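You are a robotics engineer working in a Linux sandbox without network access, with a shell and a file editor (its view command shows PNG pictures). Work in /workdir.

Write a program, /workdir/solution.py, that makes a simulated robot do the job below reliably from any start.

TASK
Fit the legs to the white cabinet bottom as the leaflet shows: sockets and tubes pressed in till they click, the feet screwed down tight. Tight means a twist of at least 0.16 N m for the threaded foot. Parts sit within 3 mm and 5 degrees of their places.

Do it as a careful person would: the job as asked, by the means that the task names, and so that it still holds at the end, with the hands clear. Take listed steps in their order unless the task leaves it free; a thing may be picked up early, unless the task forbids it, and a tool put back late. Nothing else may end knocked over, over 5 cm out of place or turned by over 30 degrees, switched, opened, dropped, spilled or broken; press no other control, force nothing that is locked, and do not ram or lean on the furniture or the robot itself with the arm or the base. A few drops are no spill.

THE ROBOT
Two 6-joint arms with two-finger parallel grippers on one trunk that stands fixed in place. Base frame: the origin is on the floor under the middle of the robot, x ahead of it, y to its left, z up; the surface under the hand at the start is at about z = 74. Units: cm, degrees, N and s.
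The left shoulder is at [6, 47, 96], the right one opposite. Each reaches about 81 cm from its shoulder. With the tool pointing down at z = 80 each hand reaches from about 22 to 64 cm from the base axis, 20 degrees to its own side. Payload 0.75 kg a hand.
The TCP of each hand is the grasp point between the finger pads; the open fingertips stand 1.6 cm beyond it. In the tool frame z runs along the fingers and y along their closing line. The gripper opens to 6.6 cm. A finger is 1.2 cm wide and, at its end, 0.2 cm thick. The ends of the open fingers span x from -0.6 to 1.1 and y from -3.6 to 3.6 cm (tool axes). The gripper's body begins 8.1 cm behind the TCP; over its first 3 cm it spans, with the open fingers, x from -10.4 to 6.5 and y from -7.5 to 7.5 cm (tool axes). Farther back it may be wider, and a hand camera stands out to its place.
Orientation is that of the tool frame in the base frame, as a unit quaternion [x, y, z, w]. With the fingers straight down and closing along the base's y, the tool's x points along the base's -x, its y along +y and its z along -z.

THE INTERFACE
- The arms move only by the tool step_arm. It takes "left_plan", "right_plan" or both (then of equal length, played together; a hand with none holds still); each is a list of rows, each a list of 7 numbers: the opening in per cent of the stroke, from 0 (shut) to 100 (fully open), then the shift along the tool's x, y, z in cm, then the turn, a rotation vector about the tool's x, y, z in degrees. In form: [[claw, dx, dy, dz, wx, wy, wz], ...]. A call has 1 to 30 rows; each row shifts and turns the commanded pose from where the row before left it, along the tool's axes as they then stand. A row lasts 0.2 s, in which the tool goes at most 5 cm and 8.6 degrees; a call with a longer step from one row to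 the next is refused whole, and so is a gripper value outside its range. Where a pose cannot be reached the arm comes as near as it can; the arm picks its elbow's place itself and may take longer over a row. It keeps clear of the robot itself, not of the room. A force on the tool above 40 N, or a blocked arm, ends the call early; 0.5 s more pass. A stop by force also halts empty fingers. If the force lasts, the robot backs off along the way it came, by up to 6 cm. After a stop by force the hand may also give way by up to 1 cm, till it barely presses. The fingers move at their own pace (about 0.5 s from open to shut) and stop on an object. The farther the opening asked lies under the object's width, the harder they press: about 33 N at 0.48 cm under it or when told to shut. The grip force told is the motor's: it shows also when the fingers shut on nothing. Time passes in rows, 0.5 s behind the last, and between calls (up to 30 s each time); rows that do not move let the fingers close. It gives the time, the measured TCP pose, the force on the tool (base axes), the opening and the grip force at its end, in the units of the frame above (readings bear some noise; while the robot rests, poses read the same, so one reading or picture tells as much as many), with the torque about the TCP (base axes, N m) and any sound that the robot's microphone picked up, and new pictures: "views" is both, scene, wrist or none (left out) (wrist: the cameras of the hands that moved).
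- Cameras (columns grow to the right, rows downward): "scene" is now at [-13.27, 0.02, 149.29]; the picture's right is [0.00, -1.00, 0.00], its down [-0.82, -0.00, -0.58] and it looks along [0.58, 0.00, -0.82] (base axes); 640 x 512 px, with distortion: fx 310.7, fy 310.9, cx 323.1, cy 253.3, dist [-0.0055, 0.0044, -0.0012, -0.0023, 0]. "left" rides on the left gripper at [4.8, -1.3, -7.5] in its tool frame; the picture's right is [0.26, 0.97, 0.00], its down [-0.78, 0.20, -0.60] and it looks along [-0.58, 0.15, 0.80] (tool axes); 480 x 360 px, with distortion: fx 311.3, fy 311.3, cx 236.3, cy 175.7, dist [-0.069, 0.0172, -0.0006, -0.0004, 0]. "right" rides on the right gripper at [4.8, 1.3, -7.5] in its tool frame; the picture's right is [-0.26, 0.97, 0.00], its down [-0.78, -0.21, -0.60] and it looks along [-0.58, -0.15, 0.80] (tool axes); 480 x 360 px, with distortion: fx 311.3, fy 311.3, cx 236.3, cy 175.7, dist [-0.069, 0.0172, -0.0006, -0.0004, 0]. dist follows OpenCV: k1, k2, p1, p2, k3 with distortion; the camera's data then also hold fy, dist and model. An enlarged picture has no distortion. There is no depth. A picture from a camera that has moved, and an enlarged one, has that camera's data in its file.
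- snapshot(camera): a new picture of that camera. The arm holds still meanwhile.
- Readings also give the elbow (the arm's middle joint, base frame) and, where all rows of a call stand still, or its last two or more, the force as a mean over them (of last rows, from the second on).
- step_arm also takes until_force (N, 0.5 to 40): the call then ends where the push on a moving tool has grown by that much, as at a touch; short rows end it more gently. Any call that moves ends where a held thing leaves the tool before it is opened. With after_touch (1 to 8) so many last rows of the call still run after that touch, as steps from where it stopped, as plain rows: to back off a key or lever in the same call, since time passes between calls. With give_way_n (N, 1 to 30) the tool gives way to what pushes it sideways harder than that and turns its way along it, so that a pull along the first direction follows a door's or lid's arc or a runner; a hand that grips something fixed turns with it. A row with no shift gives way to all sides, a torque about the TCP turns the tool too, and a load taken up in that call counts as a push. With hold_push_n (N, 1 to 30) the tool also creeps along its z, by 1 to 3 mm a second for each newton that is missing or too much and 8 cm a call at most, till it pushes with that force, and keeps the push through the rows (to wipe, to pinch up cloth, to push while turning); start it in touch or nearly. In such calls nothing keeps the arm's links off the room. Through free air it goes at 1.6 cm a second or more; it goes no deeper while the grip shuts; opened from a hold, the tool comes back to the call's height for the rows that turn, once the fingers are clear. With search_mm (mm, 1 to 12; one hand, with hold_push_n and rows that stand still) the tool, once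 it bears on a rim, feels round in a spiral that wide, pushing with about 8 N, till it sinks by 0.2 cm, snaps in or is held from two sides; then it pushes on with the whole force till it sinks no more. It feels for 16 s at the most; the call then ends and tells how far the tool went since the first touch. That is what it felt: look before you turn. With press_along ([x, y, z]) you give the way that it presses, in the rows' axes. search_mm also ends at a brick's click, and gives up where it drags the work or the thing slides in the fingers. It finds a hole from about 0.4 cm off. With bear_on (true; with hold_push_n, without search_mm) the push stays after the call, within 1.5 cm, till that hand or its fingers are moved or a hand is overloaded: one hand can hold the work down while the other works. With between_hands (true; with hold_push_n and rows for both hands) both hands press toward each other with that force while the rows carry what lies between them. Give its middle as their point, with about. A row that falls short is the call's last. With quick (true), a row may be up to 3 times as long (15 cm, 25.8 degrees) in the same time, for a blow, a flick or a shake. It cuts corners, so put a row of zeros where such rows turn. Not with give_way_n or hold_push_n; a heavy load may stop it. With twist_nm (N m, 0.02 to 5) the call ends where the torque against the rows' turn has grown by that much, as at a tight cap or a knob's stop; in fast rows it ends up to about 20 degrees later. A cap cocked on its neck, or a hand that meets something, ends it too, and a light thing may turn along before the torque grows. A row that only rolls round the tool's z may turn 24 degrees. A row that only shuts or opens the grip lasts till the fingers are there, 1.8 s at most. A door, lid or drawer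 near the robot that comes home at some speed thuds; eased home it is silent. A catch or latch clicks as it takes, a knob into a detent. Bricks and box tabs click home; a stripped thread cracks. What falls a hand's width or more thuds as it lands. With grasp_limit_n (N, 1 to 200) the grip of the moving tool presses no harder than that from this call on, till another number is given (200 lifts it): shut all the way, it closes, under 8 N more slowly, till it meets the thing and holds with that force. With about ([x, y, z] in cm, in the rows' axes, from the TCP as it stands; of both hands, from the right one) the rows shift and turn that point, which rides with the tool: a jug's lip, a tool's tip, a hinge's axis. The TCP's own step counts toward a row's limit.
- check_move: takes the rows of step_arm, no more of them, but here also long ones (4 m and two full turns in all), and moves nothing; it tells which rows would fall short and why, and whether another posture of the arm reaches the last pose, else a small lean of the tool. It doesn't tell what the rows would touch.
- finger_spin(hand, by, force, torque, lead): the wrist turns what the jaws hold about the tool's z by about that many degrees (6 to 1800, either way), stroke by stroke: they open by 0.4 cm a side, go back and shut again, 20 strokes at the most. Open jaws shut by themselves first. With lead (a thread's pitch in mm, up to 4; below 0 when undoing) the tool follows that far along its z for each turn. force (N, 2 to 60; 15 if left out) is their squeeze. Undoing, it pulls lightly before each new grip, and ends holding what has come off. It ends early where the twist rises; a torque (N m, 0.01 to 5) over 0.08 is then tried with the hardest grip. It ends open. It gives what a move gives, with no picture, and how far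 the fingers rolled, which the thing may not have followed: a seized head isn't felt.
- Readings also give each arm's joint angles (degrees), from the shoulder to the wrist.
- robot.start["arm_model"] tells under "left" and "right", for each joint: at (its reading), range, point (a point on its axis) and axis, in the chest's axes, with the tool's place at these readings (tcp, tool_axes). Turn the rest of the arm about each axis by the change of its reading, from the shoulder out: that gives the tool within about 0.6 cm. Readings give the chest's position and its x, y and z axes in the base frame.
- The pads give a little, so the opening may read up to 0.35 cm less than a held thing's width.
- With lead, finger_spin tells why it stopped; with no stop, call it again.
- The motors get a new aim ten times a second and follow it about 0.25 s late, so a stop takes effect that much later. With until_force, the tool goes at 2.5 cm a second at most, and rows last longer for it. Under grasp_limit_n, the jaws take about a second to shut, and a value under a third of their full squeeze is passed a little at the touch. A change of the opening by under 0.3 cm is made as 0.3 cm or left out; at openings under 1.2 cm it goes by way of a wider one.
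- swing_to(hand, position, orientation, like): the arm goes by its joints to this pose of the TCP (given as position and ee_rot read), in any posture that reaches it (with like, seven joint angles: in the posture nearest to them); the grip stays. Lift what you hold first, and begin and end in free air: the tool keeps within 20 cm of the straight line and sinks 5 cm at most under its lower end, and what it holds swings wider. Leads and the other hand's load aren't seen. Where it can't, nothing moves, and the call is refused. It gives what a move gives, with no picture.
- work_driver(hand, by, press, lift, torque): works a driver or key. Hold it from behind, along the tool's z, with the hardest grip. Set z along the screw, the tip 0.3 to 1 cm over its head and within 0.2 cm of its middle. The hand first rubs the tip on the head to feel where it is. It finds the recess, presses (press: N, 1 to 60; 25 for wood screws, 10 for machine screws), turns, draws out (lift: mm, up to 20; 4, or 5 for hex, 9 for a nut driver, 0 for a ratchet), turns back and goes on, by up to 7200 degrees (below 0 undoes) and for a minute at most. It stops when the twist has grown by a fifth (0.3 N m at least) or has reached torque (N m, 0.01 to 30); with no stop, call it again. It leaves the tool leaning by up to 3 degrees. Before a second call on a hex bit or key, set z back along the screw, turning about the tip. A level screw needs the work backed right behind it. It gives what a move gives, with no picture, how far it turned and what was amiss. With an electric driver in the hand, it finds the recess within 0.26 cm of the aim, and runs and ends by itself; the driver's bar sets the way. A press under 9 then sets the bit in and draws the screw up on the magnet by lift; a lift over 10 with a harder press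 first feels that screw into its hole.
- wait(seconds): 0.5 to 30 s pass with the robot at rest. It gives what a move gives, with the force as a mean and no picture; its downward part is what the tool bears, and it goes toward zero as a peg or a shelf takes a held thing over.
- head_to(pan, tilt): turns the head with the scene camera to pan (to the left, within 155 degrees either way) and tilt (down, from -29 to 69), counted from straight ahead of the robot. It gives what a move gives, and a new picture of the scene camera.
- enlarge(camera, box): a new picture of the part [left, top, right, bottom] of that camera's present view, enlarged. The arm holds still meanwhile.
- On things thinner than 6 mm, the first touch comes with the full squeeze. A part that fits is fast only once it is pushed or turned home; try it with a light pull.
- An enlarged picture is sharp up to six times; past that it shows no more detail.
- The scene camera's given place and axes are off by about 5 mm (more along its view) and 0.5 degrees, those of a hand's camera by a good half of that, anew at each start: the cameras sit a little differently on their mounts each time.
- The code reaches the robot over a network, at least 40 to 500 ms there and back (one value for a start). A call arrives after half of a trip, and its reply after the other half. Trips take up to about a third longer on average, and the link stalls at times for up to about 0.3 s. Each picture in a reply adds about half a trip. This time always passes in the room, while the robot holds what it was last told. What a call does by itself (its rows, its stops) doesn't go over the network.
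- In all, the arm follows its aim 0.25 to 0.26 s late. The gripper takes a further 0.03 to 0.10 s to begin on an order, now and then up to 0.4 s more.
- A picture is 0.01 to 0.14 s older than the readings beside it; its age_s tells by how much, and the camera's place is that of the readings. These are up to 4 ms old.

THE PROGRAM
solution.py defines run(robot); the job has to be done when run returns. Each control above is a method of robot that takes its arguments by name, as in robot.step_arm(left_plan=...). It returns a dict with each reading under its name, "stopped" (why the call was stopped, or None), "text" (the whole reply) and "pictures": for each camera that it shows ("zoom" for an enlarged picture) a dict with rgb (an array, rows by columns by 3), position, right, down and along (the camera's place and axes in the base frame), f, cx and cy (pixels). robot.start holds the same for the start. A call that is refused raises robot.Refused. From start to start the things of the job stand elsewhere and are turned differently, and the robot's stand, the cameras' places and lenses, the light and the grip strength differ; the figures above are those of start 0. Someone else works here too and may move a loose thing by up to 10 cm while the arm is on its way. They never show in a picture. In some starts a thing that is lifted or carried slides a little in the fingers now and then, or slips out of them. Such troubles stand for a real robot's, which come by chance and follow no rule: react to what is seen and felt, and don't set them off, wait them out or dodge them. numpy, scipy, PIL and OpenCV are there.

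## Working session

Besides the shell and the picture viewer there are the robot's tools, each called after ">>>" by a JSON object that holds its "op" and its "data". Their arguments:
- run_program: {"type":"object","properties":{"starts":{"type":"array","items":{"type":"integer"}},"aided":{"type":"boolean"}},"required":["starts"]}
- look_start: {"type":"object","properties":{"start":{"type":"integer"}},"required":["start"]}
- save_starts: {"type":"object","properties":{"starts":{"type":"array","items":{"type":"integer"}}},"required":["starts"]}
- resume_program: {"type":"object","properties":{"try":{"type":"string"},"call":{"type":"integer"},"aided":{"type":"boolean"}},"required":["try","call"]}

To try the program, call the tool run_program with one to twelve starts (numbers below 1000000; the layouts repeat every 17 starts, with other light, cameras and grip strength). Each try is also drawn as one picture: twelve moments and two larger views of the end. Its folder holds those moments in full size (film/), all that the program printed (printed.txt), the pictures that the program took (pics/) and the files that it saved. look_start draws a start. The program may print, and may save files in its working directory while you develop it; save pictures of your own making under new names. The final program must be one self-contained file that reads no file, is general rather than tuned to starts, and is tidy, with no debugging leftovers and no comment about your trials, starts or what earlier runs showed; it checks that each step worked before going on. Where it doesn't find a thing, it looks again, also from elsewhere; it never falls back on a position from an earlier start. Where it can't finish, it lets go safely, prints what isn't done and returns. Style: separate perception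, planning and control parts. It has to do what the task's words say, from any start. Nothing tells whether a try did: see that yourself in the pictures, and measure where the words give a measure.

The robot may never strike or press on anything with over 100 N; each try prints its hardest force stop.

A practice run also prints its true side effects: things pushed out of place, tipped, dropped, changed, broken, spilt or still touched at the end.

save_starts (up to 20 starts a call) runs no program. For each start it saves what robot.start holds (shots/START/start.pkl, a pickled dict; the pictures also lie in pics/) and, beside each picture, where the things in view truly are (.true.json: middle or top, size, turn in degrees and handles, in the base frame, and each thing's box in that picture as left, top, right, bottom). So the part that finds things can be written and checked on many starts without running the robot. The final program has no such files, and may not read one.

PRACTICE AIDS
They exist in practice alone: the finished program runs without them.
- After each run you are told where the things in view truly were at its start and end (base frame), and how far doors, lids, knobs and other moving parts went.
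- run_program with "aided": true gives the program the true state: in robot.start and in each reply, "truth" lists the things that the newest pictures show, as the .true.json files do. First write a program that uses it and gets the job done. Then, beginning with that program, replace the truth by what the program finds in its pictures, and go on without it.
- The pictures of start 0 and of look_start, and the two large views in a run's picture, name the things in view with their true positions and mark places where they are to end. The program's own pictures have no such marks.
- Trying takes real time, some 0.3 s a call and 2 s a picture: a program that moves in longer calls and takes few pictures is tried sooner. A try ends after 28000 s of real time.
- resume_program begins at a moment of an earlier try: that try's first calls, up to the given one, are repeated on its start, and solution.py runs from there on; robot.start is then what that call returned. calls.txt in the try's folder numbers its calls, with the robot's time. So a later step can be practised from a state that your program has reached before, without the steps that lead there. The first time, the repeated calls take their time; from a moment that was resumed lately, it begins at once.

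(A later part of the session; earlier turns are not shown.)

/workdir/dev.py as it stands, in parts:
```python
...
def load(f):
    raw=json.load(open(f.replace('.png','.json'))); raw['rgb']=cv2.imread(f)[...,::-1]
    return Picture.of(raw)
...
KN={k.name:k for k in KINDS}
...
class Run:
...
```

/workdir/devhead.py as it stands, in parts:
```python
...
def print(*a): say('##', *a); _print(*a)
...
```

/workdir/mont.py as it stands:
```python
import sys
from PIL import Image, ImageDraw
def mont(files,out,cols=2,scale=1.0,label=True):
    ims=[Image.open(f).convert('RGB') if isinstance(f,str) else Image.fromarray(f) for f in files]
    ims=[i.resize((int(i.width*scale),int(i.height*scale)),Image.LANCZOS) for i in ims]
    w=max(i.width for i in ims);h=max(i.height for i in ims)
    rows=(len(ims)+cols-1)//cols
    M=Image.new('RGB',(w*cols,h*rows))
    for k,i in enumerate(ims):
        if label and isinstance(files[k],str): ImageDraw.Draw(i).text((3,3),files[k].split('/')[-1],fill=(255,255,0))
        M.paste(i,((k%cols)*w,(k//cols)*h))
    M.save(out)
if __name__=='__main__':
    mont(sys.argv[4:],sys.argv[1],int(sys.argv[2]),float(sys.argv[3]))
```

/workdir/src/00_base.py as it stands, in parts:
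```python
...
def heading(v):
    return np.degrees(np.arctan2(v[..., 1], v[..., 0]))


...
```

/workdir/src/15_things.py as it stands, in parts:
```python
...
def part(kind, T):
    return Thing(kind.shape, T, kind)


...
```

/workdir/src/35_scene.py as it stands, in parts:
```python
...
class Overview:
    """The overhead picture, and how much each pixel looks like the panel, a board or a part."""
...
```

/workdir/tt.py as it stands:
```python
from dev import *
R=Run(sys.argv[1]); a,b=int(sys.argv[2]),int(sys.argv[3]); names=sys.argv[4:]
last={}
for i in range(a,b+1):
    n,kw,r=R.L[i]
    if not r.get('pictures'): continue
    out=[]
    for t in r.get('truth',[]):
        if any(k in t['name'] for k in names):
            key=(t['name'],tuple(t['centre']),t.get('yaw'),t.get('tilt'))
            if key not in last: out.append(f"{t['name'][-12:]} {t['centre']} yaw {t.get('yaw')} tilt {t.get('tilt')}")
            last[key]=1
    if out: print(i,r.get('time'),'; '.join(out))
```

```bash
cd /workdir && cat src/35_scene.py src/36_parts.py
```

```text
# ======================================================================================
# Perception: the table from above
# ======================================================================================

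FIELD = np.array([[15.0, -70.0], [80.0, 70.0]])     # the part of the table top that is looked at
PIXELS_A_CM = 10.0


def overhead(tiles):
    """Joins pictures that were taken from one place into one that looks straight down from there."""
    eye = tiles[0].eye
    camera = pose(np.array([[0, -1, 0], [-1, 0, 0], [0, 0, -1.0]]), eye)
    focal, centre = [PIXELS_A_CM * (eye[2] - TABLE)] * 2, PIXELS_A_CM * (FIELD[1] - eye[:2])[::-1]
    rows, columns = (PIXELS_A_CM * (FIELD[1] - FIELD[0])).astype(int)
    view = Picture(np.zeros((rows, columns, 3)), focal, centre, camera)
    points = view.ground(np.stack(np.meshgrid(np.arange(columns), np.arange(rows)), -1), TABLE)
    depth = np.full((rows, columns), -np.inf)
    for tile in tiles:
        pixels = tile.project(points)
        inside = np.minimum(pixels, tile.size - pixels).min(-1)
        colours, better, both = tile.colours(pixels), inside > depth, (inside > 0) & (depth > 0)
        if both.sum() > 500:
            colours *= np.median((view.rgb[both] + 1) / (colours[both] + 1), axis=0)
        view.rgb[better], depth[better] = colours[better], inside[better]
    return view


def sight_of(picture, thing, move, screens=(), spacing=5.0):
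    """The thing in the picture; move(x) is the nudge of the thing for the unknowns x."""
    to_camera = inverse(picture.camera)
    return Sight(picture, thing.shape, lambda x: to_camera @ thing.moved(move(x)).pose,
                 [(s.shape, to_camera @ s.pose) for s in screens], spacing)


def level(x):
    """The nudge of a thing that slides on the table by x, y and a turn."""
    return np.array([x[0], x[1], 0, 0, 0, x[2]])


def ramp(x, low, high):
    return np.clip((x - low) / (high - low), 0, 1).astype(np.float32)


class Overview:
    """The overhead picture, and how much each pixel looks like the panel, a board or a part."""

    def __init__(self, tiles):
        self.picture = picture = overhead(tiles)
        smooth = cv2.GaussianBlur(picture.rgb, (0, 0), 1.5) + 1
        (left, top), (right, bottom) = picture.project([(62, 50, TABLE), (32, -50, TABLE)]).astype(int)
        wood = smooth / np.median(smooth[top:bottom:3, left:right:3].reshape(-1, 3), axis=0)
        self.brightness = wood.mean(-1)
        warmth = (wood[..., 0] - wood[..., 2]) / (wood[..., 0] + wood[..., 2])
        self.grey = ramp(warmth - 0.3 * np.maximum(0.5 - self.brightness, 0), -0.07, -0.125)
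        self.white = self.grey * ramp(self.brightness, 0.7, 1.0)
        self.brown = ramp(warmth, -0.02, 0.035)

    def slab_guesses(self, shape, top, colour, count=5):
        """Poses at which the top face of a slab matches the picture's edges and colours best."""
        view, step = self.picture, 4
        maps = np.concatenate([view.edge_maps(8), colour[None]])[:, ::step, ::step]
        points, ways = shape.edges(1000 * UP, 1.0)
        points, ways = points[points[:, 2] == 0], ways[points[:, 2] == 0]
        grid = np.linspace(-0.9, 0.9, 6)
        inner = np.array([(u, v, 0) for u in grid for v in grid]) * points.max(0)
        scale = view.focal[0] / (view.eye[2] - top) / step
        pad = int(scale * length(points).max()) + 1
        rows, columns = maps.shape[1:]
        maps = np.pad(maps, ((0, 0), (pad, pad), (pad, pad)))
        best, best_yaw = np.zeros((rows, columns), np.float32), np.zeros((rows, columns))
        for yaw in range(0, 180, 3):
            R = view.camera[:3, :3].T @ turn("z", yaw)[:3, :3]
            at = np.round(scale * np.vstack([points, inner]) @ R[:2].T).astype(int) + pad
            kinds = np.r_[direction_index(ways @ R.T, 90), [8] * len(inner)]
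            match = sum(maps[k, v:v + rows, u:u + columns] for k, (u, v) in zip(kinds, at))
            best_yaw[match > best] = yaw
            best = np.maximum(best, match)
        guesses = []
        for _ in range(count):
            v, u = np.unravel_index(np.argmax(best), best.shape)
            guesses.append(Thing(shape, shift(view.ground((step * u, step * v), top)) @ turn("z", best_yaw[v, u])))
            cv2.circle(best, (int(u), int(v)), int(3 * scale), 0, -1)
        return guesses

    def slabs(self, shape, top, colour, count):
        """The best matches of a slab that do not overlap."""
        ranked = []
        for guess in self.slab_guesses(shape, top, colour, 3 * count):
            thing, score = fit_slab(self.picture, guess)
            ranked.append((score + colour[self.picture.silhouette([thing])].mean(), thing))
        found = []
        for score, thing in sorted(ranked, key=lambda pair: -pair[0]):
            if score > 0.85 and all(length(thing.middle - other.middle) > 19 for other in found):
                found.append(thing)
        return found[:count]

    def panel(self):
        return next(iter(self.slabs(PANEL, TABLE + PANEL_THICKNESS, self.white, 1)), None)

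    def boards(self):
        return self.slabs(BOARD, TABLE + BOARD_THICKNESS, self.brown, 2)

    def again(self, thing, top, colour, riders=()):
        """A slab that was last known so, with these parts standing on it; None if it does not show."""
        yaw = heading(thing.pose[:3, 0])

        def fitted(guess):
            T = shift(*guess.middle[:2], top) @ turn("z", yaw + wrap(heading(guess.pose[:3, 0]) - yaw, 180))
            screens = [part(rider.kind, T @ inverse(thing.pose) @ rider.pose) for rider in riders]
            seen, score = fit_slab(self.picture, Thing(thing.shape, T), screens, (14, 8, 5, 3, 2))
            free = self.picture.silhouette([seen]) & ~self.picture.silhouette(screens)
            return score + colour[free].mean(), seen

        best = fitted(thing)
        if best[0] < 1.25 or length(best[1].middle - thing.middle) > 0.5:
            guesses = [g for g in self.slab_guesses(thing.shape, top, colour) if length(g.middle - thing.middle) < 18]
            best = max([best] + [fitted(guess) for guess in guesses], key=lambda pair: pair[0])
        say(f"   slab {best[0]:.2f} moved {offset(thing.pose, best[1].pose)}") if thing.shape is PANEL or length(best[1].middle - thing.middle) > .15 else 0  #DEV
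        return best[1] if best[0] > 0.85 else None

    def table_edge(self, slabs, outward):
        """The first long line beyond the slabs in this direction, as (n, d): the table is where n . p < d."""
        view, outward = self.picture, np.array(outward, float)
        along = np.cross(outward, UP)
        free = cv2.dilate(view.silhouette(slabs).astype(np.uint8), np.ones((25, 25))) == 0
        centre = np.r_[slabs[0].middle[:2], TABLE]
        begin, run = (((slabs[0].corners - centre) @ outward).max() + 1, 45) if outward[0] else (50, 22)
        outs, runs, slopes = np.arange(begin, 80, 0.1), np.arange(-1, 1, 0.02) * run, np.arange(-0.15, 0.15, 0.005)
        points = centre + (outs[:, None, None] + slopes[:, None] * runs)[..., None] * outward + runs[:, None] * along
        at = np.round(view.project(points)).astype(int)
        seen = view.inside(at)
        at = at.clip(0, view.size - 1)
        seen &= free[at[..., 1], at[..., 0]]
        strength = view.edge_maps(3)[4 if outward[0] else 0][at[..., 1], at[..., 0]]
        match = (strength * seen).sum(-1) / (seen.sum(-1) + 25)
        if match.max() < 0.3:
            return outward, (np.c_[FIELD, [0, 0]] @ outward).max()
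        first = np.argmax(match.max(1) > max(0.3, 0.6 * match.max()))
        row, column = np.unravel_index(np.argmax(match[first:first + 8]), (8, len(slopes)))
        normal = unit(outward - slopes[column] * along)
        return normal, normal @ (centre + outs[first + row] * outward)

    def table(self, slabs):
        return Table([self.table_edge(slabs, outward) for outward in ((-1, 0, 0), (0, 1, 0), (0, -1, 0))])

    def leaflet(self, panel):
        """A block that holds the standing leaflet: the wide pale patch that runs out at the top of the picture."""
        view, size = self.picture, int(6 * PIXELS_A_CM)
        pale = ((self.grey > 0.5) & ~view.silhouette([panel])).astype(np.uint8)
        pale = cv2.morphologyEx(np.pad(pale, ((size, 0), (0, 0)), mode="edge"), cv2.MORPH_CLOSE, np.ones((5, 5)))
        pale = cv2.morphologyEx(pale, cv2.MORPH_OPEN, np.ones((size, size)))[size:]
        patches = [c[:, 0] for c in cv2.findContours(pale, cv2.RETR_EXTERNAL, cv2.CHAIN_APPROX_SIMPLE)[0]]
        patches = [c for c in patches if c[:, 1].min() == 0 and abs(view.ground(c, TABLE)[:, 1].mean()) < 45]
        if not patches:
            return []
        base = view.ground(cv2.convexHull(max(patches, key=cv2.contourArea))[:, 0], TABLE)
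        corners = [base + step for step in ((-1, 0, 0), (20, 0, 0), (7, 0, 27), (14, 0, 27))]
        return [Thing(Shape([Block(np.vstack(corners))]), np.eye(4))]


def fit_slab(picture, thing, screens=(), reaches=(10, 5, 3, 2)):
    fit = fit_edges([sight_of(picture, thing, level, screens)], [1.5, 1.5, 5], reaches=reaches)
    return thing.moved(level(fit.x)), fit.score


def camera_error(picture, slabs):
    """The nudge of the camera under which slabs of known size, lying level, fit the picture best."""
    def place(k):
        return lambda x: inverse(nudge(picture.camera, x)) @ nudge(slabs[k].pose, level(x[6 + 3 * k:]))

    sights = [Sight(picture, thing.shape, place(k)) for k, thing in enumerate(slabs)]
    return fit_edges(sights, [0.1, 0.1, 1.0, 0.6, 0.6, 0.05] + [3, 3, 3] * len(slabs), reaches=(10, 8, 5, 3, 2)).x[:6]
def ray_doubt(ray, across, along, turning):
    """The covariance of a nudge that is less sure along the line of sight."""
    ray = unit(ray)
    doubt = np.eye(6) * turning ** 2
    doubt[:3, :3] = across ** 2 * np.eye(3) + (along ** 2 - across ** 2) * np.outer(ray, ray)
    return doubt


def lowered(thing, eye, drop):
    """The thing moved along the line of sight till it stands that much lower."""
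    ray = thing.middle - eye
    return thing.moved(np.r_[ray * -drop / ray[2], 0, 0, 0])


def restings(thing, eye, slabs):
    """Where on its line of sight a part can rest, each with the height of what bears it."""
    lowest, found = thing.corners[:, 2].min(), []
    for slab_ in slabs:
        top = slab_.middle[2]
        drops = [lowest - top]
        if slab_.shape is BOARD and thing.tilt < 10:
            drops = [thing.pose[2, 3] + thing.kind.sunk - top]
        found += [t for t in (lowered(thing, eye, drop) for drop in drops) if slab_.covers(t.middle)]
    low = lowered(thing, eye, lowest - TABLE)
    if all(s.distance(apply(low.pose, low.kind.inner)).min() > -0.6 for s in slabs):
        found.append(low)
    return found


class PartFinder:
    """Explains the grey and black patches of an overview, one after another, as parts."""

    SURE, LIKELY = 1.05, 0.58

    def __init__(self, overview, slabs, fixed, table):
        self.view, self.slabs, self.fixed = overview.picture, slabs, list(fixed)
        view, bright = self.view, overview.brightness
        panel = view.silhouette(slabs[:1])
        rows, columns = np.indices(panel.shape)
        self.grey = overview.grey * (table.inside(view.ground(np.stack([columns, rows], -1), TABLE + 1)) > -1)
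        self.grey *= ramp(bright, 1.45, 1.25)
        self.grey *= np.where(panel, ramp(bright / np.percentile(bright[panel], 70), 0.85, 0.7), 1)
        self.likeness = {k: self.grey * ramp(bright, k.tones[0] - 0.1, k.tones[0] + 0.05)
                         * ramp(bright, k.tones[1] + 0.1, k.tones[1] - 0.1) for k in KINDS}
        self.taken = view.silhouette(self.fixed)
        self.scores = {}

    def rate(self, thing):
        """The evidence for a part after it is fitted to the edges, and the part so fitted."""
        view = self.view
        screens = [s for s in self.slabs + self.fixed if length(s.middle - thing.middle) < 24]
        sight = sight_of(view, thing, lambda x: x, screens, 3.0)
        fit = fit_edges([sight], ray_doubt(thing.middle - view.eye, 0.5, 0.05, 8.0), reaches=(6, 4, 3, 2))
        thing, support = thing.moved(fit.x), sight.support(fit.x)
        gain = 2.2 * self.likeness[thing.kind] - 1.2
        for screen in screens:
            to_screen = inverse(screen.pose)
            if screen.shape.hides(apply(to_screen @ thing.pose, thing.kind.inner), apply(to_screen, view.eye)).sum() > 2:
                gain = np.where(view.silhouette([screen]), gain.clip(min=-0.2), gain)
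        area = gain[view.silhouette([thing]) & ~self.taken].sum() / PIXELS_A_CM ** 2
        edges = support.sum() / (len(support) + 35)
        return 1.2 * edges + min(area / 60, 0.65, 1.5 * edges) - 0.1 * (thing.tilt > 110), thing

    def guesses(self, seed, count=7):
        """The kinds, attitudes and places near this pixel that match best."""
        view, steps = self.view, np.arange(-39, 40, 3)
        shifts = np.stack(np.meshgrid(steps, steps), -1).reshape(-1, 2)
        near = tuple((seed + shifts).clip(0, view.size - 1).T[::-1])
        shifts = shifts[self.grey[near] > 0.3]
        middle, ranked = view.ground(seed, TABLE + 2.5), []
        for kind in KINDS:
            if self.likeness[kind][near].sum() < 0.2 * len(shifts):
                continue
            maps = np.concatenate([view.edge_maps(4), (np.where(self.taken, 0.4, self.likeness[kind]))[None]])
            for attitude in kind.attitudes:
                thing = kind.at(middle, attitude)
                inner = apply(thing.pose, kind.inner)
                inner = view.project(inner[inner[:, 2] > thing.pose[2, 3] + kind.sunk] if thing.tilt < 1 else inner)
                _, pixels, normals = sight_of(view, thing, lambda x: x, spacing=6.0).samples(np.zeros(6))
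                at = (np.round(np.vstack([pixels, inner])).astype(int) + shifts[:, None]).clip(0, view.size - 1)
                found = maps[np.r_[direction_index(normals), [8] * len(inner)], at[..., 1], at[..., 0]]
                match = found[:, :len(pixels)].sum(1) / (len(pixels) + 12) + found[:, len(pixels):].mean(1)
                ranked.append((match.max() + 0.08 * (thing.tilt < 1), kind, attitude, shifts[np.argmax(match)]))
        ranked.sort(key=lambda entry: -entry[0])
        best = [e for kind in KINDS for e in [e for e in ranked if e[1] is kind][:count] if e[0] > ranked[0][0] - 0.3]
        return [kind.at(view.ground(seed + d, middle[2]), attitude) for _, kind, attitude, d in best]

    def accept(self, score, thing):
        thing = min(restings(thing, self.view.eye, self.slabs) or [thing], key=lambda t: length(t.middle - thing.middle))
        self.scores[thing] = score
        self.taken |= self.view.silhouette([thing])

    def explain(self, least):
        tried = np.zeros(self.taken.shape, np.uint8)
        while True:
            left = (self.grey > 0.6) & (cv2.dilate(self.taken.astype(np.uint8), np.ones((5, 5))) == 0)
            left = cv2.morphologyEx(left.astype(np.uint8), cv2.MORPH_CLOSE, np.ones((3, 3)))
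            depth = cv2.distanceTransform(left, cv2.DIST_L2, 3) * (tried == 0)
            seed = np.array(np.unravel_index(np.argmax(depth), depth.shape))[::-1]
            if depth.max() < 0.85 * PIXELS_A_CM:
                return
            rated = [self.rate(t) for guess in self.guesses(seed) for t in restings(guess, self.view.eye, self.slabs)]
            rated = [pair for pair in rated if all(length(pair[1].middle - t.middle) > 2.5 for t in self.scores)]
            score, thing = max(rated, key=lambda pair: pair[0], default=(0, None))
            if score > least:
                self.accept(score, thing)
            cv2.circle(tried, seed.tolist(), int(max(depth.max(), 15 if score > least else 30)), 1, -1)

    def find(self, expected=()):
        """The loose parts, best first. Those that are expected are tried at their places first."""
        for score, thing in map(self.rate, expected):
            if score > self.SURE:
                self.accept(score, thing)
        self.explain(self.SURE)
        self.explain(self.LIKELY)
        return sorted(self.scores, key=lambda thing: -self.scores[thing])
```

```bash
cd /workdir && cat > t4.py <<'E'
from dev import *
R=Run('23:23')
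for t in R.T:
    if t['label']=='survey' and t['n'] in (54,90,131):
        print(t['n'], t['panel'][:3,3], heading(t['panel'][:3,0]))
        for n,T,s in t['parts']: p=part(KN[n],T); print('   ',n,p.middle,round(p.tilt),s)
ims=[load(list(R.L[n][2]['pictures'].values())[0]['file']) for n in (129,130,131)]
O=Overview(ims)
im=O.picture.rgb.clip(0,255).astype(np.uint8)
cv2.imwrite('v/a.png',np.vstack([im,np.dstack([(O.grey*255).astype(np.uint8)]*3)])[...,::-1])
E
python3 t4.py
```

```text
54 [54.38 -9.42 75.8 ] 176.08668812296307
    socket [60.39 12.73 75.92] 31 1.3540960006783955
    tube [46.03 13.63 75.88] 92 1.2793956514790408
    tube [ 64.58 -40.11  78.9 ] 0 1.2469078198892745
    socket [67.47 11.8  75.91] 31 1.2404363619979066
    tube [64.28 21.91 78.9 ] 1 1.2326179572968639
    socket [44.04 39.08 75.94] 31 1.1424239416177895
    foot [ 55.53 -40.73  76.7 ] 0 1.120692464729661
    foot [ 47.03 -40.77  76.7 ] 0 1.1188163881336448
    foot [ 55.48 -30.52  76.7 ] 0 1.1034057380045783
    tube [ 59.92 -48.52  75.95] 88 1.0842950042485495
    foot [ 43.11 -48.34  75.51] 0 1.07289649742686
    socket [57.98 42.22 76.51] 92 0.7005558239368374
90 [ 53.04 -13.89  75.8 ] 176.812824480215
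    socket [60.39 12.73 75.91] 31 1.3540836950593929
    tube [46.02 13.62 75.88] 92 1.2879918557766632
    tube [ 59.68 -50.5   75.88] 92 1.2834232424579812
    socket [49.88  8.01 75.96] 0 1.2584948370686626
    socket [67.47 11.8  75.9 ] 31 1.2449737128396898
    tube [64.29 21.92 78.9 ] 1 1.2297308692656872
    foot [ 46.78 -41.09  76.7 ] 0 1.138382847544454
    foot [ 55.56 -31.29  76.7 ] 0 1.1264227645289693
    foot [ 55.18 -41.6   76.7 ] 0 1.124161372858374
    tube [ 65.43 -42.03  78.75] 85 1.0649504847813978
    foot [ 43.07 -48.44  75.52] 1 1.0601133927507798
    socket [58.26 42.33 76.3 ] 96 0.7586189817868079
131 [ 47.61 -13.13  75.8 ] 178.72970326217677
    socket [60.4  12.73 75.91] 31 1.3460686093008616
    tube [ 59.67 -50.5   75.89] 93 1.284063123624145
    tube [46.02 13.62 75.88] 92 1.2718674781636423
    socket [67.48 11.8  75.91] 31 1.2495442809794914
    tube [64.28 21.91 78.9 ] 1 1.232498478765487
    foot [ 46.78 -41.09  76.7 ] 0 1.1379042440490177
    foot [ 55.18 -41.6   76.7 ] 0 1.1238758652563496
    foot [ 55.57 -31.3   76.7 ] 0 1.0970928032762826
    tube [ 65.41 -42.02  78.79] 84 1.053867760759177
    foot [ 43.07 -48.45  75.52] 1 1.0523902196251131
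    socket [37.88 -5.06 77.8 ] 1 0.7814263163186015
    socket [58.25 42.33 76.3 ] 96 0.7741716193850562
```

View /workdir/v/a.png

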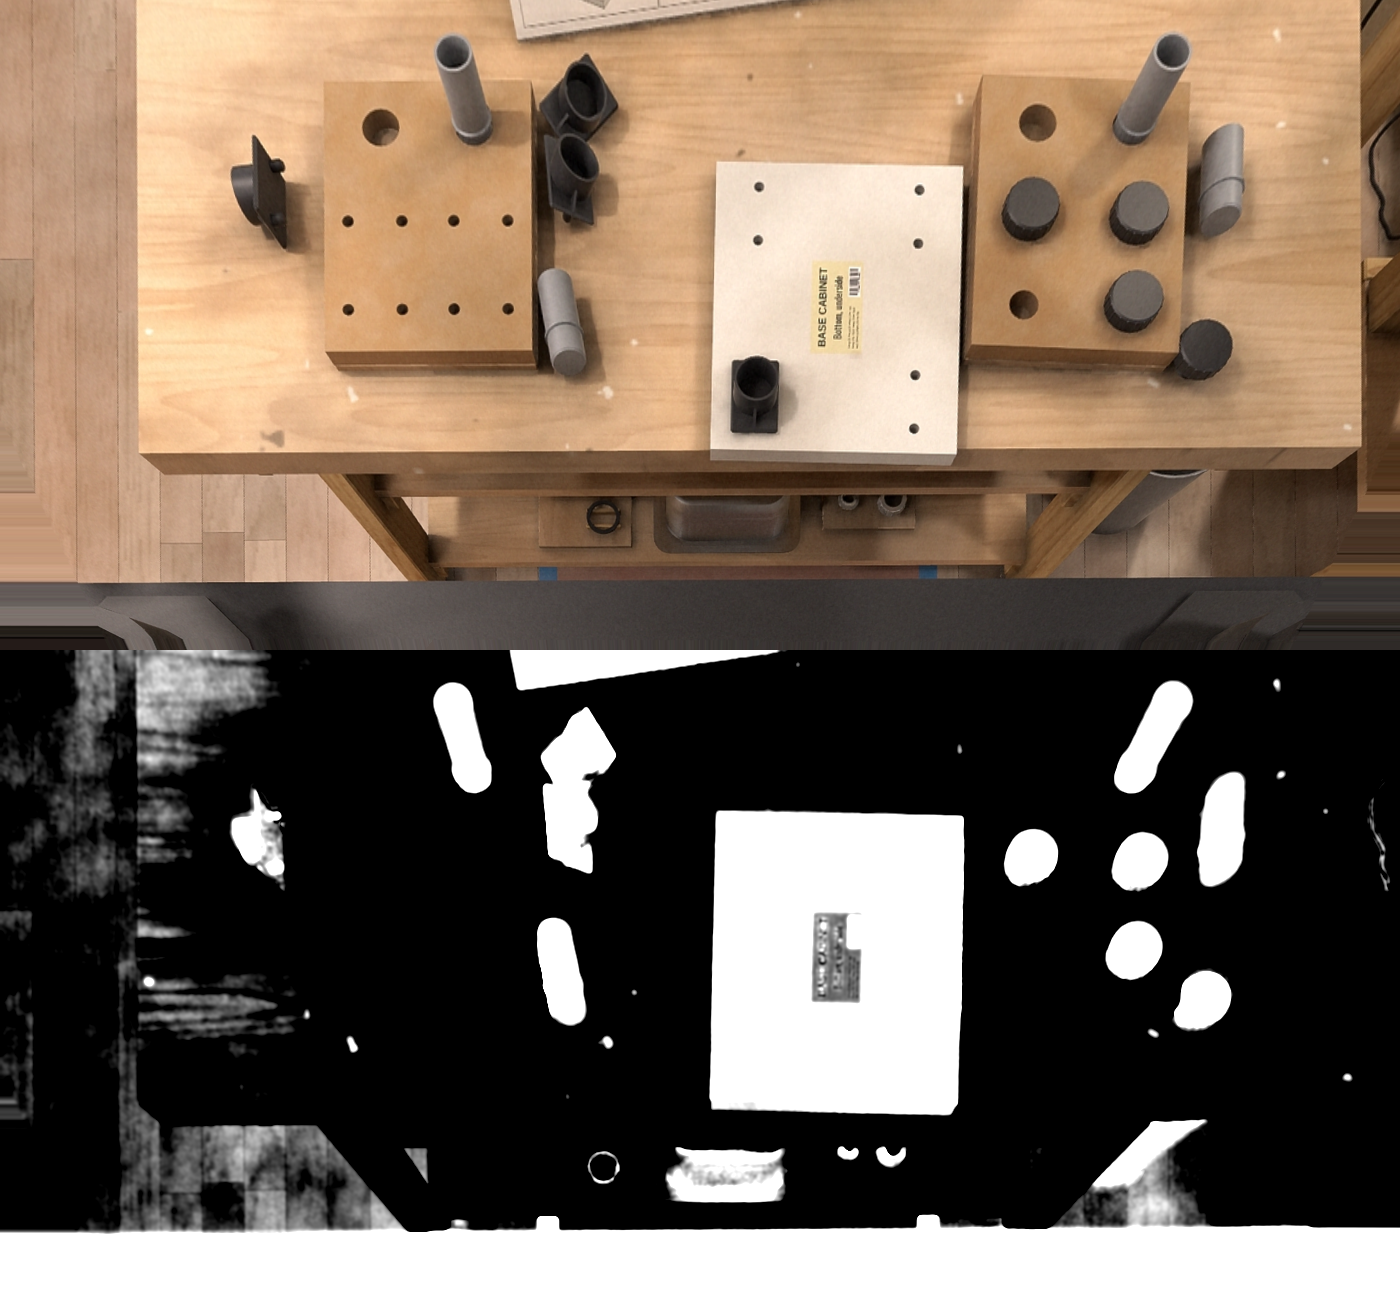

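```bash
cd /workdir && awk '$1>=560 && $1<=720' runs/023_start32/dev.txt | grep -v " down " | cut -c1-190 | head -120; python3 tt.py 23:32 560 700 bottom tube foot | cut -c1-330
```

```text
 562    970    panel 0.74 moved [-0.   -0.21  0.    0.01 -0.01 -0.28]
 562    970    height 0.70 miss [ 0.03 -0.03  0.47] tilt 0.6 upright True
 565    978    turn 0 miss [-0.22 -0.25 -0.81 -0.42  0.61 -0.02] torque [ 0.37 -0.08  0.14] F [-14.9 -18.6  -0.3]
 565    978    stroke 85 total 765
 568    985    panel 0.73 moved [ 0.16 -0.23  0.01  0.04  0.04 -0.49]
 568    985    height 0.71 miss [ 0.04 -0.01  0.38] tilt 0.5 upright True
 571    994    turn 0 miss [ 0.01 -0.12  0.27  0.09 -0.08  0.22] torque [ 0.16 -0.1   0.12] F [-14.9 -18.4   0.7]
 571    994    stroke 85 total 850
 574   1000    panel 0.73 moved [-0.17 -0.18 -0.03 -0.01 -0.05 -0.11]
 574   1000    height 0.71 miss [ 0.05 -0.03  0.28] tilt 0.7 upright True
 577   1010    turn 0 miss [-0.14 -0.03  0.11  0.17  0.25  0.59] torque [ 0.14 -0.1   0.09] F [-14.  -17.4  -0.5]
 577   1010    stroke 85 total 935
 580   1016    panel 0.77 moved [ 0.04 -0.04  0.   -0.    0.02 -0.1 ]
 580   1016    height 0.71 miss [ 0.05 -0.03  0.18] tilt 0.5 upright True
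 583   1024    turn 0 miss [-0.07 -0.1  -0.07  0.13  0.31  0.57] torque [ 0.09 -0.2   0.13] F [-14.9 -17.8  -0.3]
 583   1024    stroke 85 total 1020
 586   1030    panel 0.75 moved [-0.07 -0.1   0.01 -0.02 -0.03 -0.18]
 586   1030    height 0.71 miss [ 0.04 -0.04  0.09] tilt 0.5 upright True
 589   1034    tighten gone 2.08 torque [ 0.09 -0.15  0.1 ] F [18.2 19.9 -0.8] moved [-0.03 -0.11 -0.01]
 590   1036    tighten gone 1.69 torque [ 0.27 -0.65  0.03] F [ 3.   6.5 -5. ] moved [-0.01 -0.17 -0.01]
 591   1037    tighten gone 1.81 torque [ 0.18 -0.48  0.05] F [ 6.1  8.7 -4.3] moved [ 0.08 -0.14 -0.01]
 592   1038    tighten gone 1.27 torque [-0.35 -0.46  0.14] F [15.  18.9 -0.4] moved [ 0.01 -0.04 -0.  ]
 593   1039    stroke 0 total 1060
 596   1042    panel 0.67 moved [-0.03 -0.5   0.11 -0.85  0.1  -0.59]
 596   1042    height 0.70 miss [-0.02 -0.04 -0.05] tilt 0.5 upright True
 599   1051    turn 0 miss [-0.05 -0.05 -0.08 -0.2   0.24  0.73] torque [ 0.26 -0.06  0.28] F [-14.6 -17.6  -1. ]
 599   1051    stroke 85 total 1145
 602   1057    panel 0.73 moved [-0.05 -0.01 -0.02 -0.02  0.04 -0.03]
 602   1057    height 0.71 miss [-0.   -0.03 -0.1 ] tilt 0.4 upright True
 605   1061    tighten gone 1.06 torque [ 0.36 -0.06  0.42] F [ 5.8  6.8 -3. ] moved [ 0.14 -0.18 -0.03]
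 606   1062    tighten gone 0.90 torque [ 0.44 -0.07  0.53] F [ 8.6  9.2 -2.7] moved [ 0.14 -0.21 -0.01]
 607   1063    tighten gone 0.83 torque [-0.2   0.19  0.55] F [16.9 17.8 -1.1] moved [ 0.02 -0.24  0.  ]
 608   1064    tighten gone 0.60 torque [0.14 0.14 0.52] F [17.7 16.3 -0.4] moved [ 0.05 -0.15  0.01]
 609   1065    stroke 0 total 1185
 612   1069    panel 0.52 moved [ 0.33 -0.86 -0.02  0.42 -0.01 -3.3 ]
 612   1069    height 0.68 miss [ 0.03 -0.04 -0.04] tilt 0.6 upright True
 613   1072 ## foot 1 is fast
 618   1078    slab 1.85 moved [ 0.08  0.04 -0.05  0.21  0.07  0.22]
 618   1078 foot at [ 56.2  -54.99  75.5 ] tilt 0 to (9.0, 7.8) by right cost 0.2
 620   1086    part 0.59 at [ 56.16 -54.96  75.64] tilt 0 off [-0.04  0.03  0.14]
 620   1086    pick cost 0.2 lean 0 roll [0. 0. 0.] opening 6.6
 622   1089    at grasp [ 0.04  0.   -0.08  0.01  0.    0.01] F [2.4 0.2 3.1]
 625   1093    held 0.68 gap 4.83 moved [-0.02  0.01 -0.09 -0.19  0.16  0.  ]
 629   1102    held 0.70 gap 4.83 moved [ 0.02  0.   -0.03 -0.41  0.21  0.  ]
 629   1102    panel 0.78 moved [-0.05 -0.02 -0.01  0.02  0.05  0.09]
 629   1102    place (9.0, 7.8) cost 0.0
 631   1104    held 0.69 gap 4.83 moved [ 0.   -0.   -0.    0.    0.09 -0.  ]
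 631   1104    panel 0.80 moved [-0.02  0.   -0.01  0.02  0.05 -0.07]
 634   1107    near [-0.03 -0.07  1.52]
 635   1108    probe [ 0.01 -0.03  1.19] F [ 7.3  9.7 14.8]
 635   1108    in [ 0.01 -0.03  1.19] F [ 7.3  9.7 14.8]
 640   1117    panel 0.75 moved [ 0.04 -0.04 -0.03 -0.    0.07  0.05]
 640   1117    height 0.62 miss [0.04 0.   1.29] tilt 1.3 upright True
 643   1126    turn 0 miss [-0.2  -0.02 -0.24 -0.48  0.33  0.49] torque [ 0.37 -0.26  0.08] F [-10.3 -15.7  -2.4]
 644   1130    turn 20 miss [-0.07  0.02 -0.23 -0.13  0.16  0.21] torque [0.02 0.06 0.02] F [ 6.1 12.1 -2.3]
 645   1134    turn 40 miss [-0.06 -0.02 -0.21 -0.05 -0.08  0.42] torque [ 0.18 -0.03  0.06] F [ 4.6  7.8 -6.7]
 646   1135    turn 60 miss [-0.09 -0.03 -0.2  -0.02  0.12  0.54] torque [ 0.13 -0.32  0.09] F [-0.7  1.4 -9.3]
 646   1135    stroke 305 total 305
 650   1147    panel 0.74 moved [-0.1  -0.04 -0.   -0.    0.02  0.11]
 650   1147    height 0.64 miss [0.01 0.04 0.86] tilt 0.8 upright True
 653   1155    turn 0 miss [-0.16 -0.03 -0.3  -0.12  0.15  0.26] torque [ 0.14 -0.08  0.06] F [-6.6 -9.9 -2. ]
 654   1159    turn 20 miss [-0.03 -0.1  -0.33 -0.23  0.28  0.39] torque [-0.15  0.07  0.07] F [ 6.3 10.9  6.5]
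 655   1163    turn 40 miss [-0.   -0.16 -0.31 -0.33 -0.16  0.51] torque [-0.12  0.2   0.07] F [ 6.1 10.8 -6.8]
 656   1164    turn 60 miss [-0.   -0.16 -0.31 -0.18  0.1   0.63] torque [-0.24 -0.13  0.15] F [ 4.9  8.3 -8.6]
 656   1164    stroke 305 total 610
 660   1177    panel 0.74 moved [ 0.   -0.05  0.    0.    0.01  0.12]
 660   1177    height 0.64 miss [0.01 0.04 0.54] tilt 0.8 upright True
 663   1185    turn 0 miss [-0.11 -0.06 -0.25 -0.17  0.02  0.42] torque [ 0.3  -0.13  0.02] F [ -9.4 -15.6   0.2]
 664   1188    ! pop, pop, thud, thud stopped in row 13 (right hand): the force on the tool passed its limit at 55 N (the readings are from after the stop); the commanded pose is now the mea
 664   1188    turn 20 miss [ 0.86 -0.11  0.65  0.13 -1.3  35.75] torque [ 0.24 -0.07 -0.06] F [ 4.4  8.  -3. ]
 664   1188    stroke 165 total 775
 668   1196    panel 0.16 moved [ 0.81 -0.83  0.07 -0.04  0.02  1.06]
 668   1196 ## the panel is not where it was seen
 674   1206    slab 1.39 moved [ -2.47  -5.52   0.08  -0.05  -0.19 -10.4 ]
 677   1222    panel 0.55 moved [-0.18  0.49  0.14 -0.31  0.31 -4.65]
 677   1222    height 0.13 miss [ 0.02  0.02 -0.21] tilt 1.1 upright True
 678   1224    part 0.63 at [32.01 -6.22 85.18] tilt 5 off [ 0.01  0.75 -0.76]
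 679   1227 ## the foot is not in its place
 685   1235    slab 1.38 moved [ 1.06 -0.13 -0.17  0.31 -0.31  4.65]
 685   1235 foot at [32.01 -6.22 85.18] tilt 5 to (9.0, 7.8) by right cost 0.2
 687   1246    part 0.64 at [31.99 -6.17 85.12] tilt 0 off [-0.02  0.05 -0.07]
 687   1246    pick cost 0.4 lean 0 roll [0. 0. 0.] opening 6.6
 689   1250    at grasp [ 0.11  0.06  0.02  0.11 -0.02 -0.17] F [2.5 3.2 4.6]
 692   1254    held 0.68 gap 4.86 moved [ 0.02 -0.01  0.02  0.31  0.41 -0.  ]
 694   1256    held 0.66 gap 4.86 moved [ 0.    0.   -0.01  0.04 -0.41 -0.04]
 694   1256    panel 0.18 moved [ 0.77  1.55  0.24 -0.1  -0.25  3.36]
 698   1261    slab 0.14 moved [0.18 0.35 0.   0.   0.   3.39]
 700   1267    held 0.63 gap 4.83 moved [ -0.1    0.01   0.04  -0.27 -11.08  -0.07]
 700   1267    panel 0.13 moved [ 0.67 -0.24 -0.03  0.06  0.16  0.95]
 704   1271    slab 0.96 moved [ -1.98 -17.94   0.     0.     0.    59.05]
 706   1275    held 0.51 gap 4.83 moved [ -0.57   0.05   0.06   0.7  -34.96   0.86]
 706   1275    panel 0.13 moved [-0.93 -0.33 -0.02 -0.01 -0.15  1.38]
 710   1279    slab 1.09 moved [  7.49 -10.14   0.     0.     0.    -1.23]
 710   1279 ## the foot's place was not found
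 712   1286    held 0.54 gap 4.79 moved [ 0.29 -0.14 -0.15  2.   -7.28  5.59]
 713   1288    ! None stopped in row 9 (right hand): the force on the tool passed its limit at 40 N (the readings are from after the stop); the commanded pose is now the measured one
 713   1288 ## the right arm was stopped: stopped in row 9 (right hand): the force on the tool passed its limit at 40 N (the readings are from after the stop); the commanded pose is now the 
 716   1294    ! None stopped in row 8 (right hand): the force on the tool passed its limit at 40 N (the readings are from after the stop); the commanded pose is now the measured one
 716   1294 ## the right arm was stopped: stopped in row 8 (right hand): the force on the tool passed its limit at 40 N (the readings are from after the stop); the commanded pose is now the 
 719   1297    ! None stopped in row 4 (right hand): the force on the tool passed its limit at 48 N (the readings are from after the stop); the commanded pose is now the measured one
 719   1297 ## the right arm was stopped: stopped in row 4 (right hand): the force on the tool passed its limit at 48 N (the readings are from after the stop); the commanded pose is now the 
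562 970.4 binet bottom [40.5, -10.8, 74.9] yaw -90.0 tilt 0; leg tube [48.3, -19.8, 80.3] yaw 135.0 tilt 0; leg tube [32.7, -1.8, 80.3] yaw -75.0 tilt 0; leg tube [32.7, -19.8, 80.3] yaw 102.0 tilt 0; leg tube [48.3, -1.8, 80.3] yaw -46.0 tilt 0; hreaded foot [56.6, -54.2, 75.5] yaw 2.0 tilt 0; hreaded foot [50.5, -46.1, 76.6] y
568 984.9 binet bottom [40.6, -11.0, 74.9] yaw -91.0 tilt 0; leg tube [48.2, -20.1, 80.3] yaw 135.0 tilt 0; leg tube [32.9, -1.9, 80.3] yaw -75.0 tilt 0; leg tube [32.6, -19.9, 80.3] yaw 101.0 tilt 0; leg tube [48.5, -2.1, 80.3] yaw -46.0 tilt 0; hreaded foot [48.5, -2.1, 84.6] yaw 161.0 tilt 0
574 1000.5 binet bottom [40.4, -11.1, 74.9] yaw -91.0 tilt 0; leg tube [48.1, -20.2, 80.3] yaw 135.0 tilt 0; leg tube [32.7, -2.0, 80.3] yaw -75.0 tilt 0; leg tube [32.5, -20.0, 80.3] yaw 101.0 tilt 0; leg tube [48.3, -2.2, 80.3] yaw -46.0 tilt 0; hreaded foot [48.3, -2.2, 84.5] yaw 76.0 tilt 0
580 1015.8 binet bottom [40.4, -11.2, 74.9] yaw -91.0 tilt 0; leg tube [48.1, -20.3, 80.3] yaw 134.0 tilt 0; leg tube [32.7, -2.0, 80.3] yaw -76.0 tilt 0; leg tube [48.3, -2.3, 80.3] yaw -46.0 tilt 0; hreaded foot [48.3, -2.3, 84.4] yaw -9.0 tilt 0
586 1030.5 leg tube [48.0, -20.4, 80.3] yaw 134.0 tilt 0; leg tube [32.7, -2.1, 80.3] yaw -76.0 tilt 0; leg tube [32.4, -20.1, 80.3] yaw 101.0 tilt 0; leg tube [48.3, -2.4, 80.3] yaw -47.0 tilt 0; hreaded foot [48.3, -2.4, 84.3] yaw -93.0 tilt 0
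596 1042.2 binet bottom [40.2, -11.6, 74.9] yaw -91.0 tilt 0; leg tube [47.8, -20.8, 80.3] yaw 134.0 tilt 0; leg tube [32.7, -2.4, 80.3] yaw -76.0 tilt 0; leg tube [32.2, -20.4, 80.3] yaw 101.0 tilt 0; leg tube [48.3, -2.8, 80.3] yaw -47.0 tilt 0; hreaded foot [48.3, -2.8, 84.3] yaw -100.0 tilt 0
602 1056.6 leg tube [32.6, -2.4, 80.3] yaw -76.0 tilt 0; leg tube [48.2, -2.8, 80.3] yaw -47.0 tilt 0; hreaded foot [48.2, -2.8, 84.3] yaw -156.0 tilt 0
612 1068.8 binet bottom [40.1, -12.0, 74.9] yaw -95.0 tilt 0; leg tube [47.1, -21.6, 80.3] yaw 131.0 tilt 0; leg tube [33.0, -2.4, 80.3] yaw -79.0 tilt 0; leg tube [31.5, -20.3, 80.3] yaw 97.0 tilt 0; leg tube [48.6, -3.7, 80.3] yaw -50.0 tilt 0; hreaded foot [48.6, -3.7, 84.3] yaw -159.0 tilt 0
625 1092.8 hreaded foot [56.6, -54.2, 78.9] yaw 2.0 tilt 0
629 1101.8 hreaded foot [31.2, 0.0, 88.3] yaw 72.0 tilt 1
631 1103.9 hreaded foot [33.2, -2.4, 87.3] yaw 72.0 tilt 1
640 1116.9 binet bottom [40.0, -12.0, 74.9] yaw -95.0 tilt 0; leg tube [48.5, -3.6, 80.3] yaw -50.0 tilt 0; hreaded foot [33.0, -2.4, 85.5] yaw 72.0 tilt 0; hreaded foot [48.5, -3.6, 84.3] yaw -159.0 tilt 0
650 1146.8 binet bottom [40.0, -12.0, 74.9] yaw -94.0 tilt 0; leg tube [32.9, -2.4, 80.3] yaw -79.0 tilt 0; leg tube [31.5, -20.4, 80.3] yaw 98.0 tilt 0; leg tube [48.5, -3.7, 80.3] yaw -50.0 tilt 0; hreaded foot [32.9, -2.4, 85.1] yaw 128.0 tilt 0; hreaded foot [48.5, -3.7, 84.3] yaw -159.0 tilt 0
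660 1176.6 binet bottom [40.0, -12.1, 74.9] yaw -94.0 tilt 0; leg tube [47.1, -21.7, 80.3] yaw 131.0 tilt 0; leg tube [32.9, -2.5, 80.3] yaw -79.0 tilt 0; leg tube [31.6, -20.5, 80.3] yaw 98.0 tilt 0; hreaded foot [32.9, -2.5, 84.8] yaw -176.0 tilt 0
668 1195.9 binet bottom [36.9, -17.4, 76.4] yaw -107.0 tilt 5; leg tube [41.7, -27.8, 82.8] yaw 118.0 tilt 5; leg tube [32.2, -6.0, 80.8] yaw -92.0 tilt 5; leg tube [26.8, -23.1, 82.3] yaw 85.0 tilt 5; leg tube [60.8, -5.8, 76.0] yaw 119.0 tilt 84; hreaded foot [32.2, -5.6, 85.1] yaw 9.0 tilt 5; hreaded foot [64.3, -4.1, 76.4] y
692 1253.7 binet bottom [36.7, -16.9, 77.6] yaw -107.0 tilt 1; leg tube [41.6, -27.8, 83.1] yaw 118.0 tilt 1; leg tube [32.0, -5.9, 83.1] yaw -92.0 tilt 1; leg tube [26.7, -23.1, 83.2] yaw 85.0 tilt 1; hreaded foot [32.1, -5.9, 87.4] yaw 9.0 tilt 1
694 1255.8 binet bottom [37.3, -15.6, 77.7] yaw -110.0 tilt 0; leg tube [41.5, -26.7, 83.0] yaw 115.0 tilt 0; leg tube [33.1, -4.4, 83.2] yaw -95.0 tilt 1; leg tube [26.9, -21.3, 83.2] yaw 82.0 tilt 0; hreaded foot [33.1, -4.4, 87.4] yaw 13.0 tilt 1
696 None binet bottom [39.2, -45.2, 81.4] yaw -140.0 tilt 24; leg tube [36.9, -58.0, 82.1] yaw 89.0 tilt 24; leg tube [39.1, -35.9, 90.7] yaw -123.0 tilt 23; leg tube [26.4, -46.5, 83.7] yaw 53.0 tilt 24; hreaded foot [38.2, -37.3, 94.6] yaw -26.0 tilt 23; hreaded foot [50.7, -46.4, 76.6] yaw -86.0 tilt 0; hreaded foot [31.7, -5
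697 None binet bottom [39.2, -45.2, 81.5] yaw -140.0 tilt 24; leg tube [36.9, -58.0, 82.2] yaw 89.0 tilt 24; leg tube [26.4, -46.6, 83.7] yaw 53.0 tilt 24; hreaded foot [31.7, -59.1, 75.8] yaw 157.0 tilt 51
700 1266.6 binet bottom [31.9, -16.7, 76.3] yaw -156.0 tilt 11; leg tube [26.0, -27.8, 79.9] yaw 70.0 tilt 11; leg tube [35.9, -6.4, 83.2] yaw -141.0 tilt 11; leg tube [19.7, -13.6, 79.9] yaw 36.0 tilt 11; hreaded foot [35.1, -6.7, 87.4] yaw -45.0 tilt 11
```

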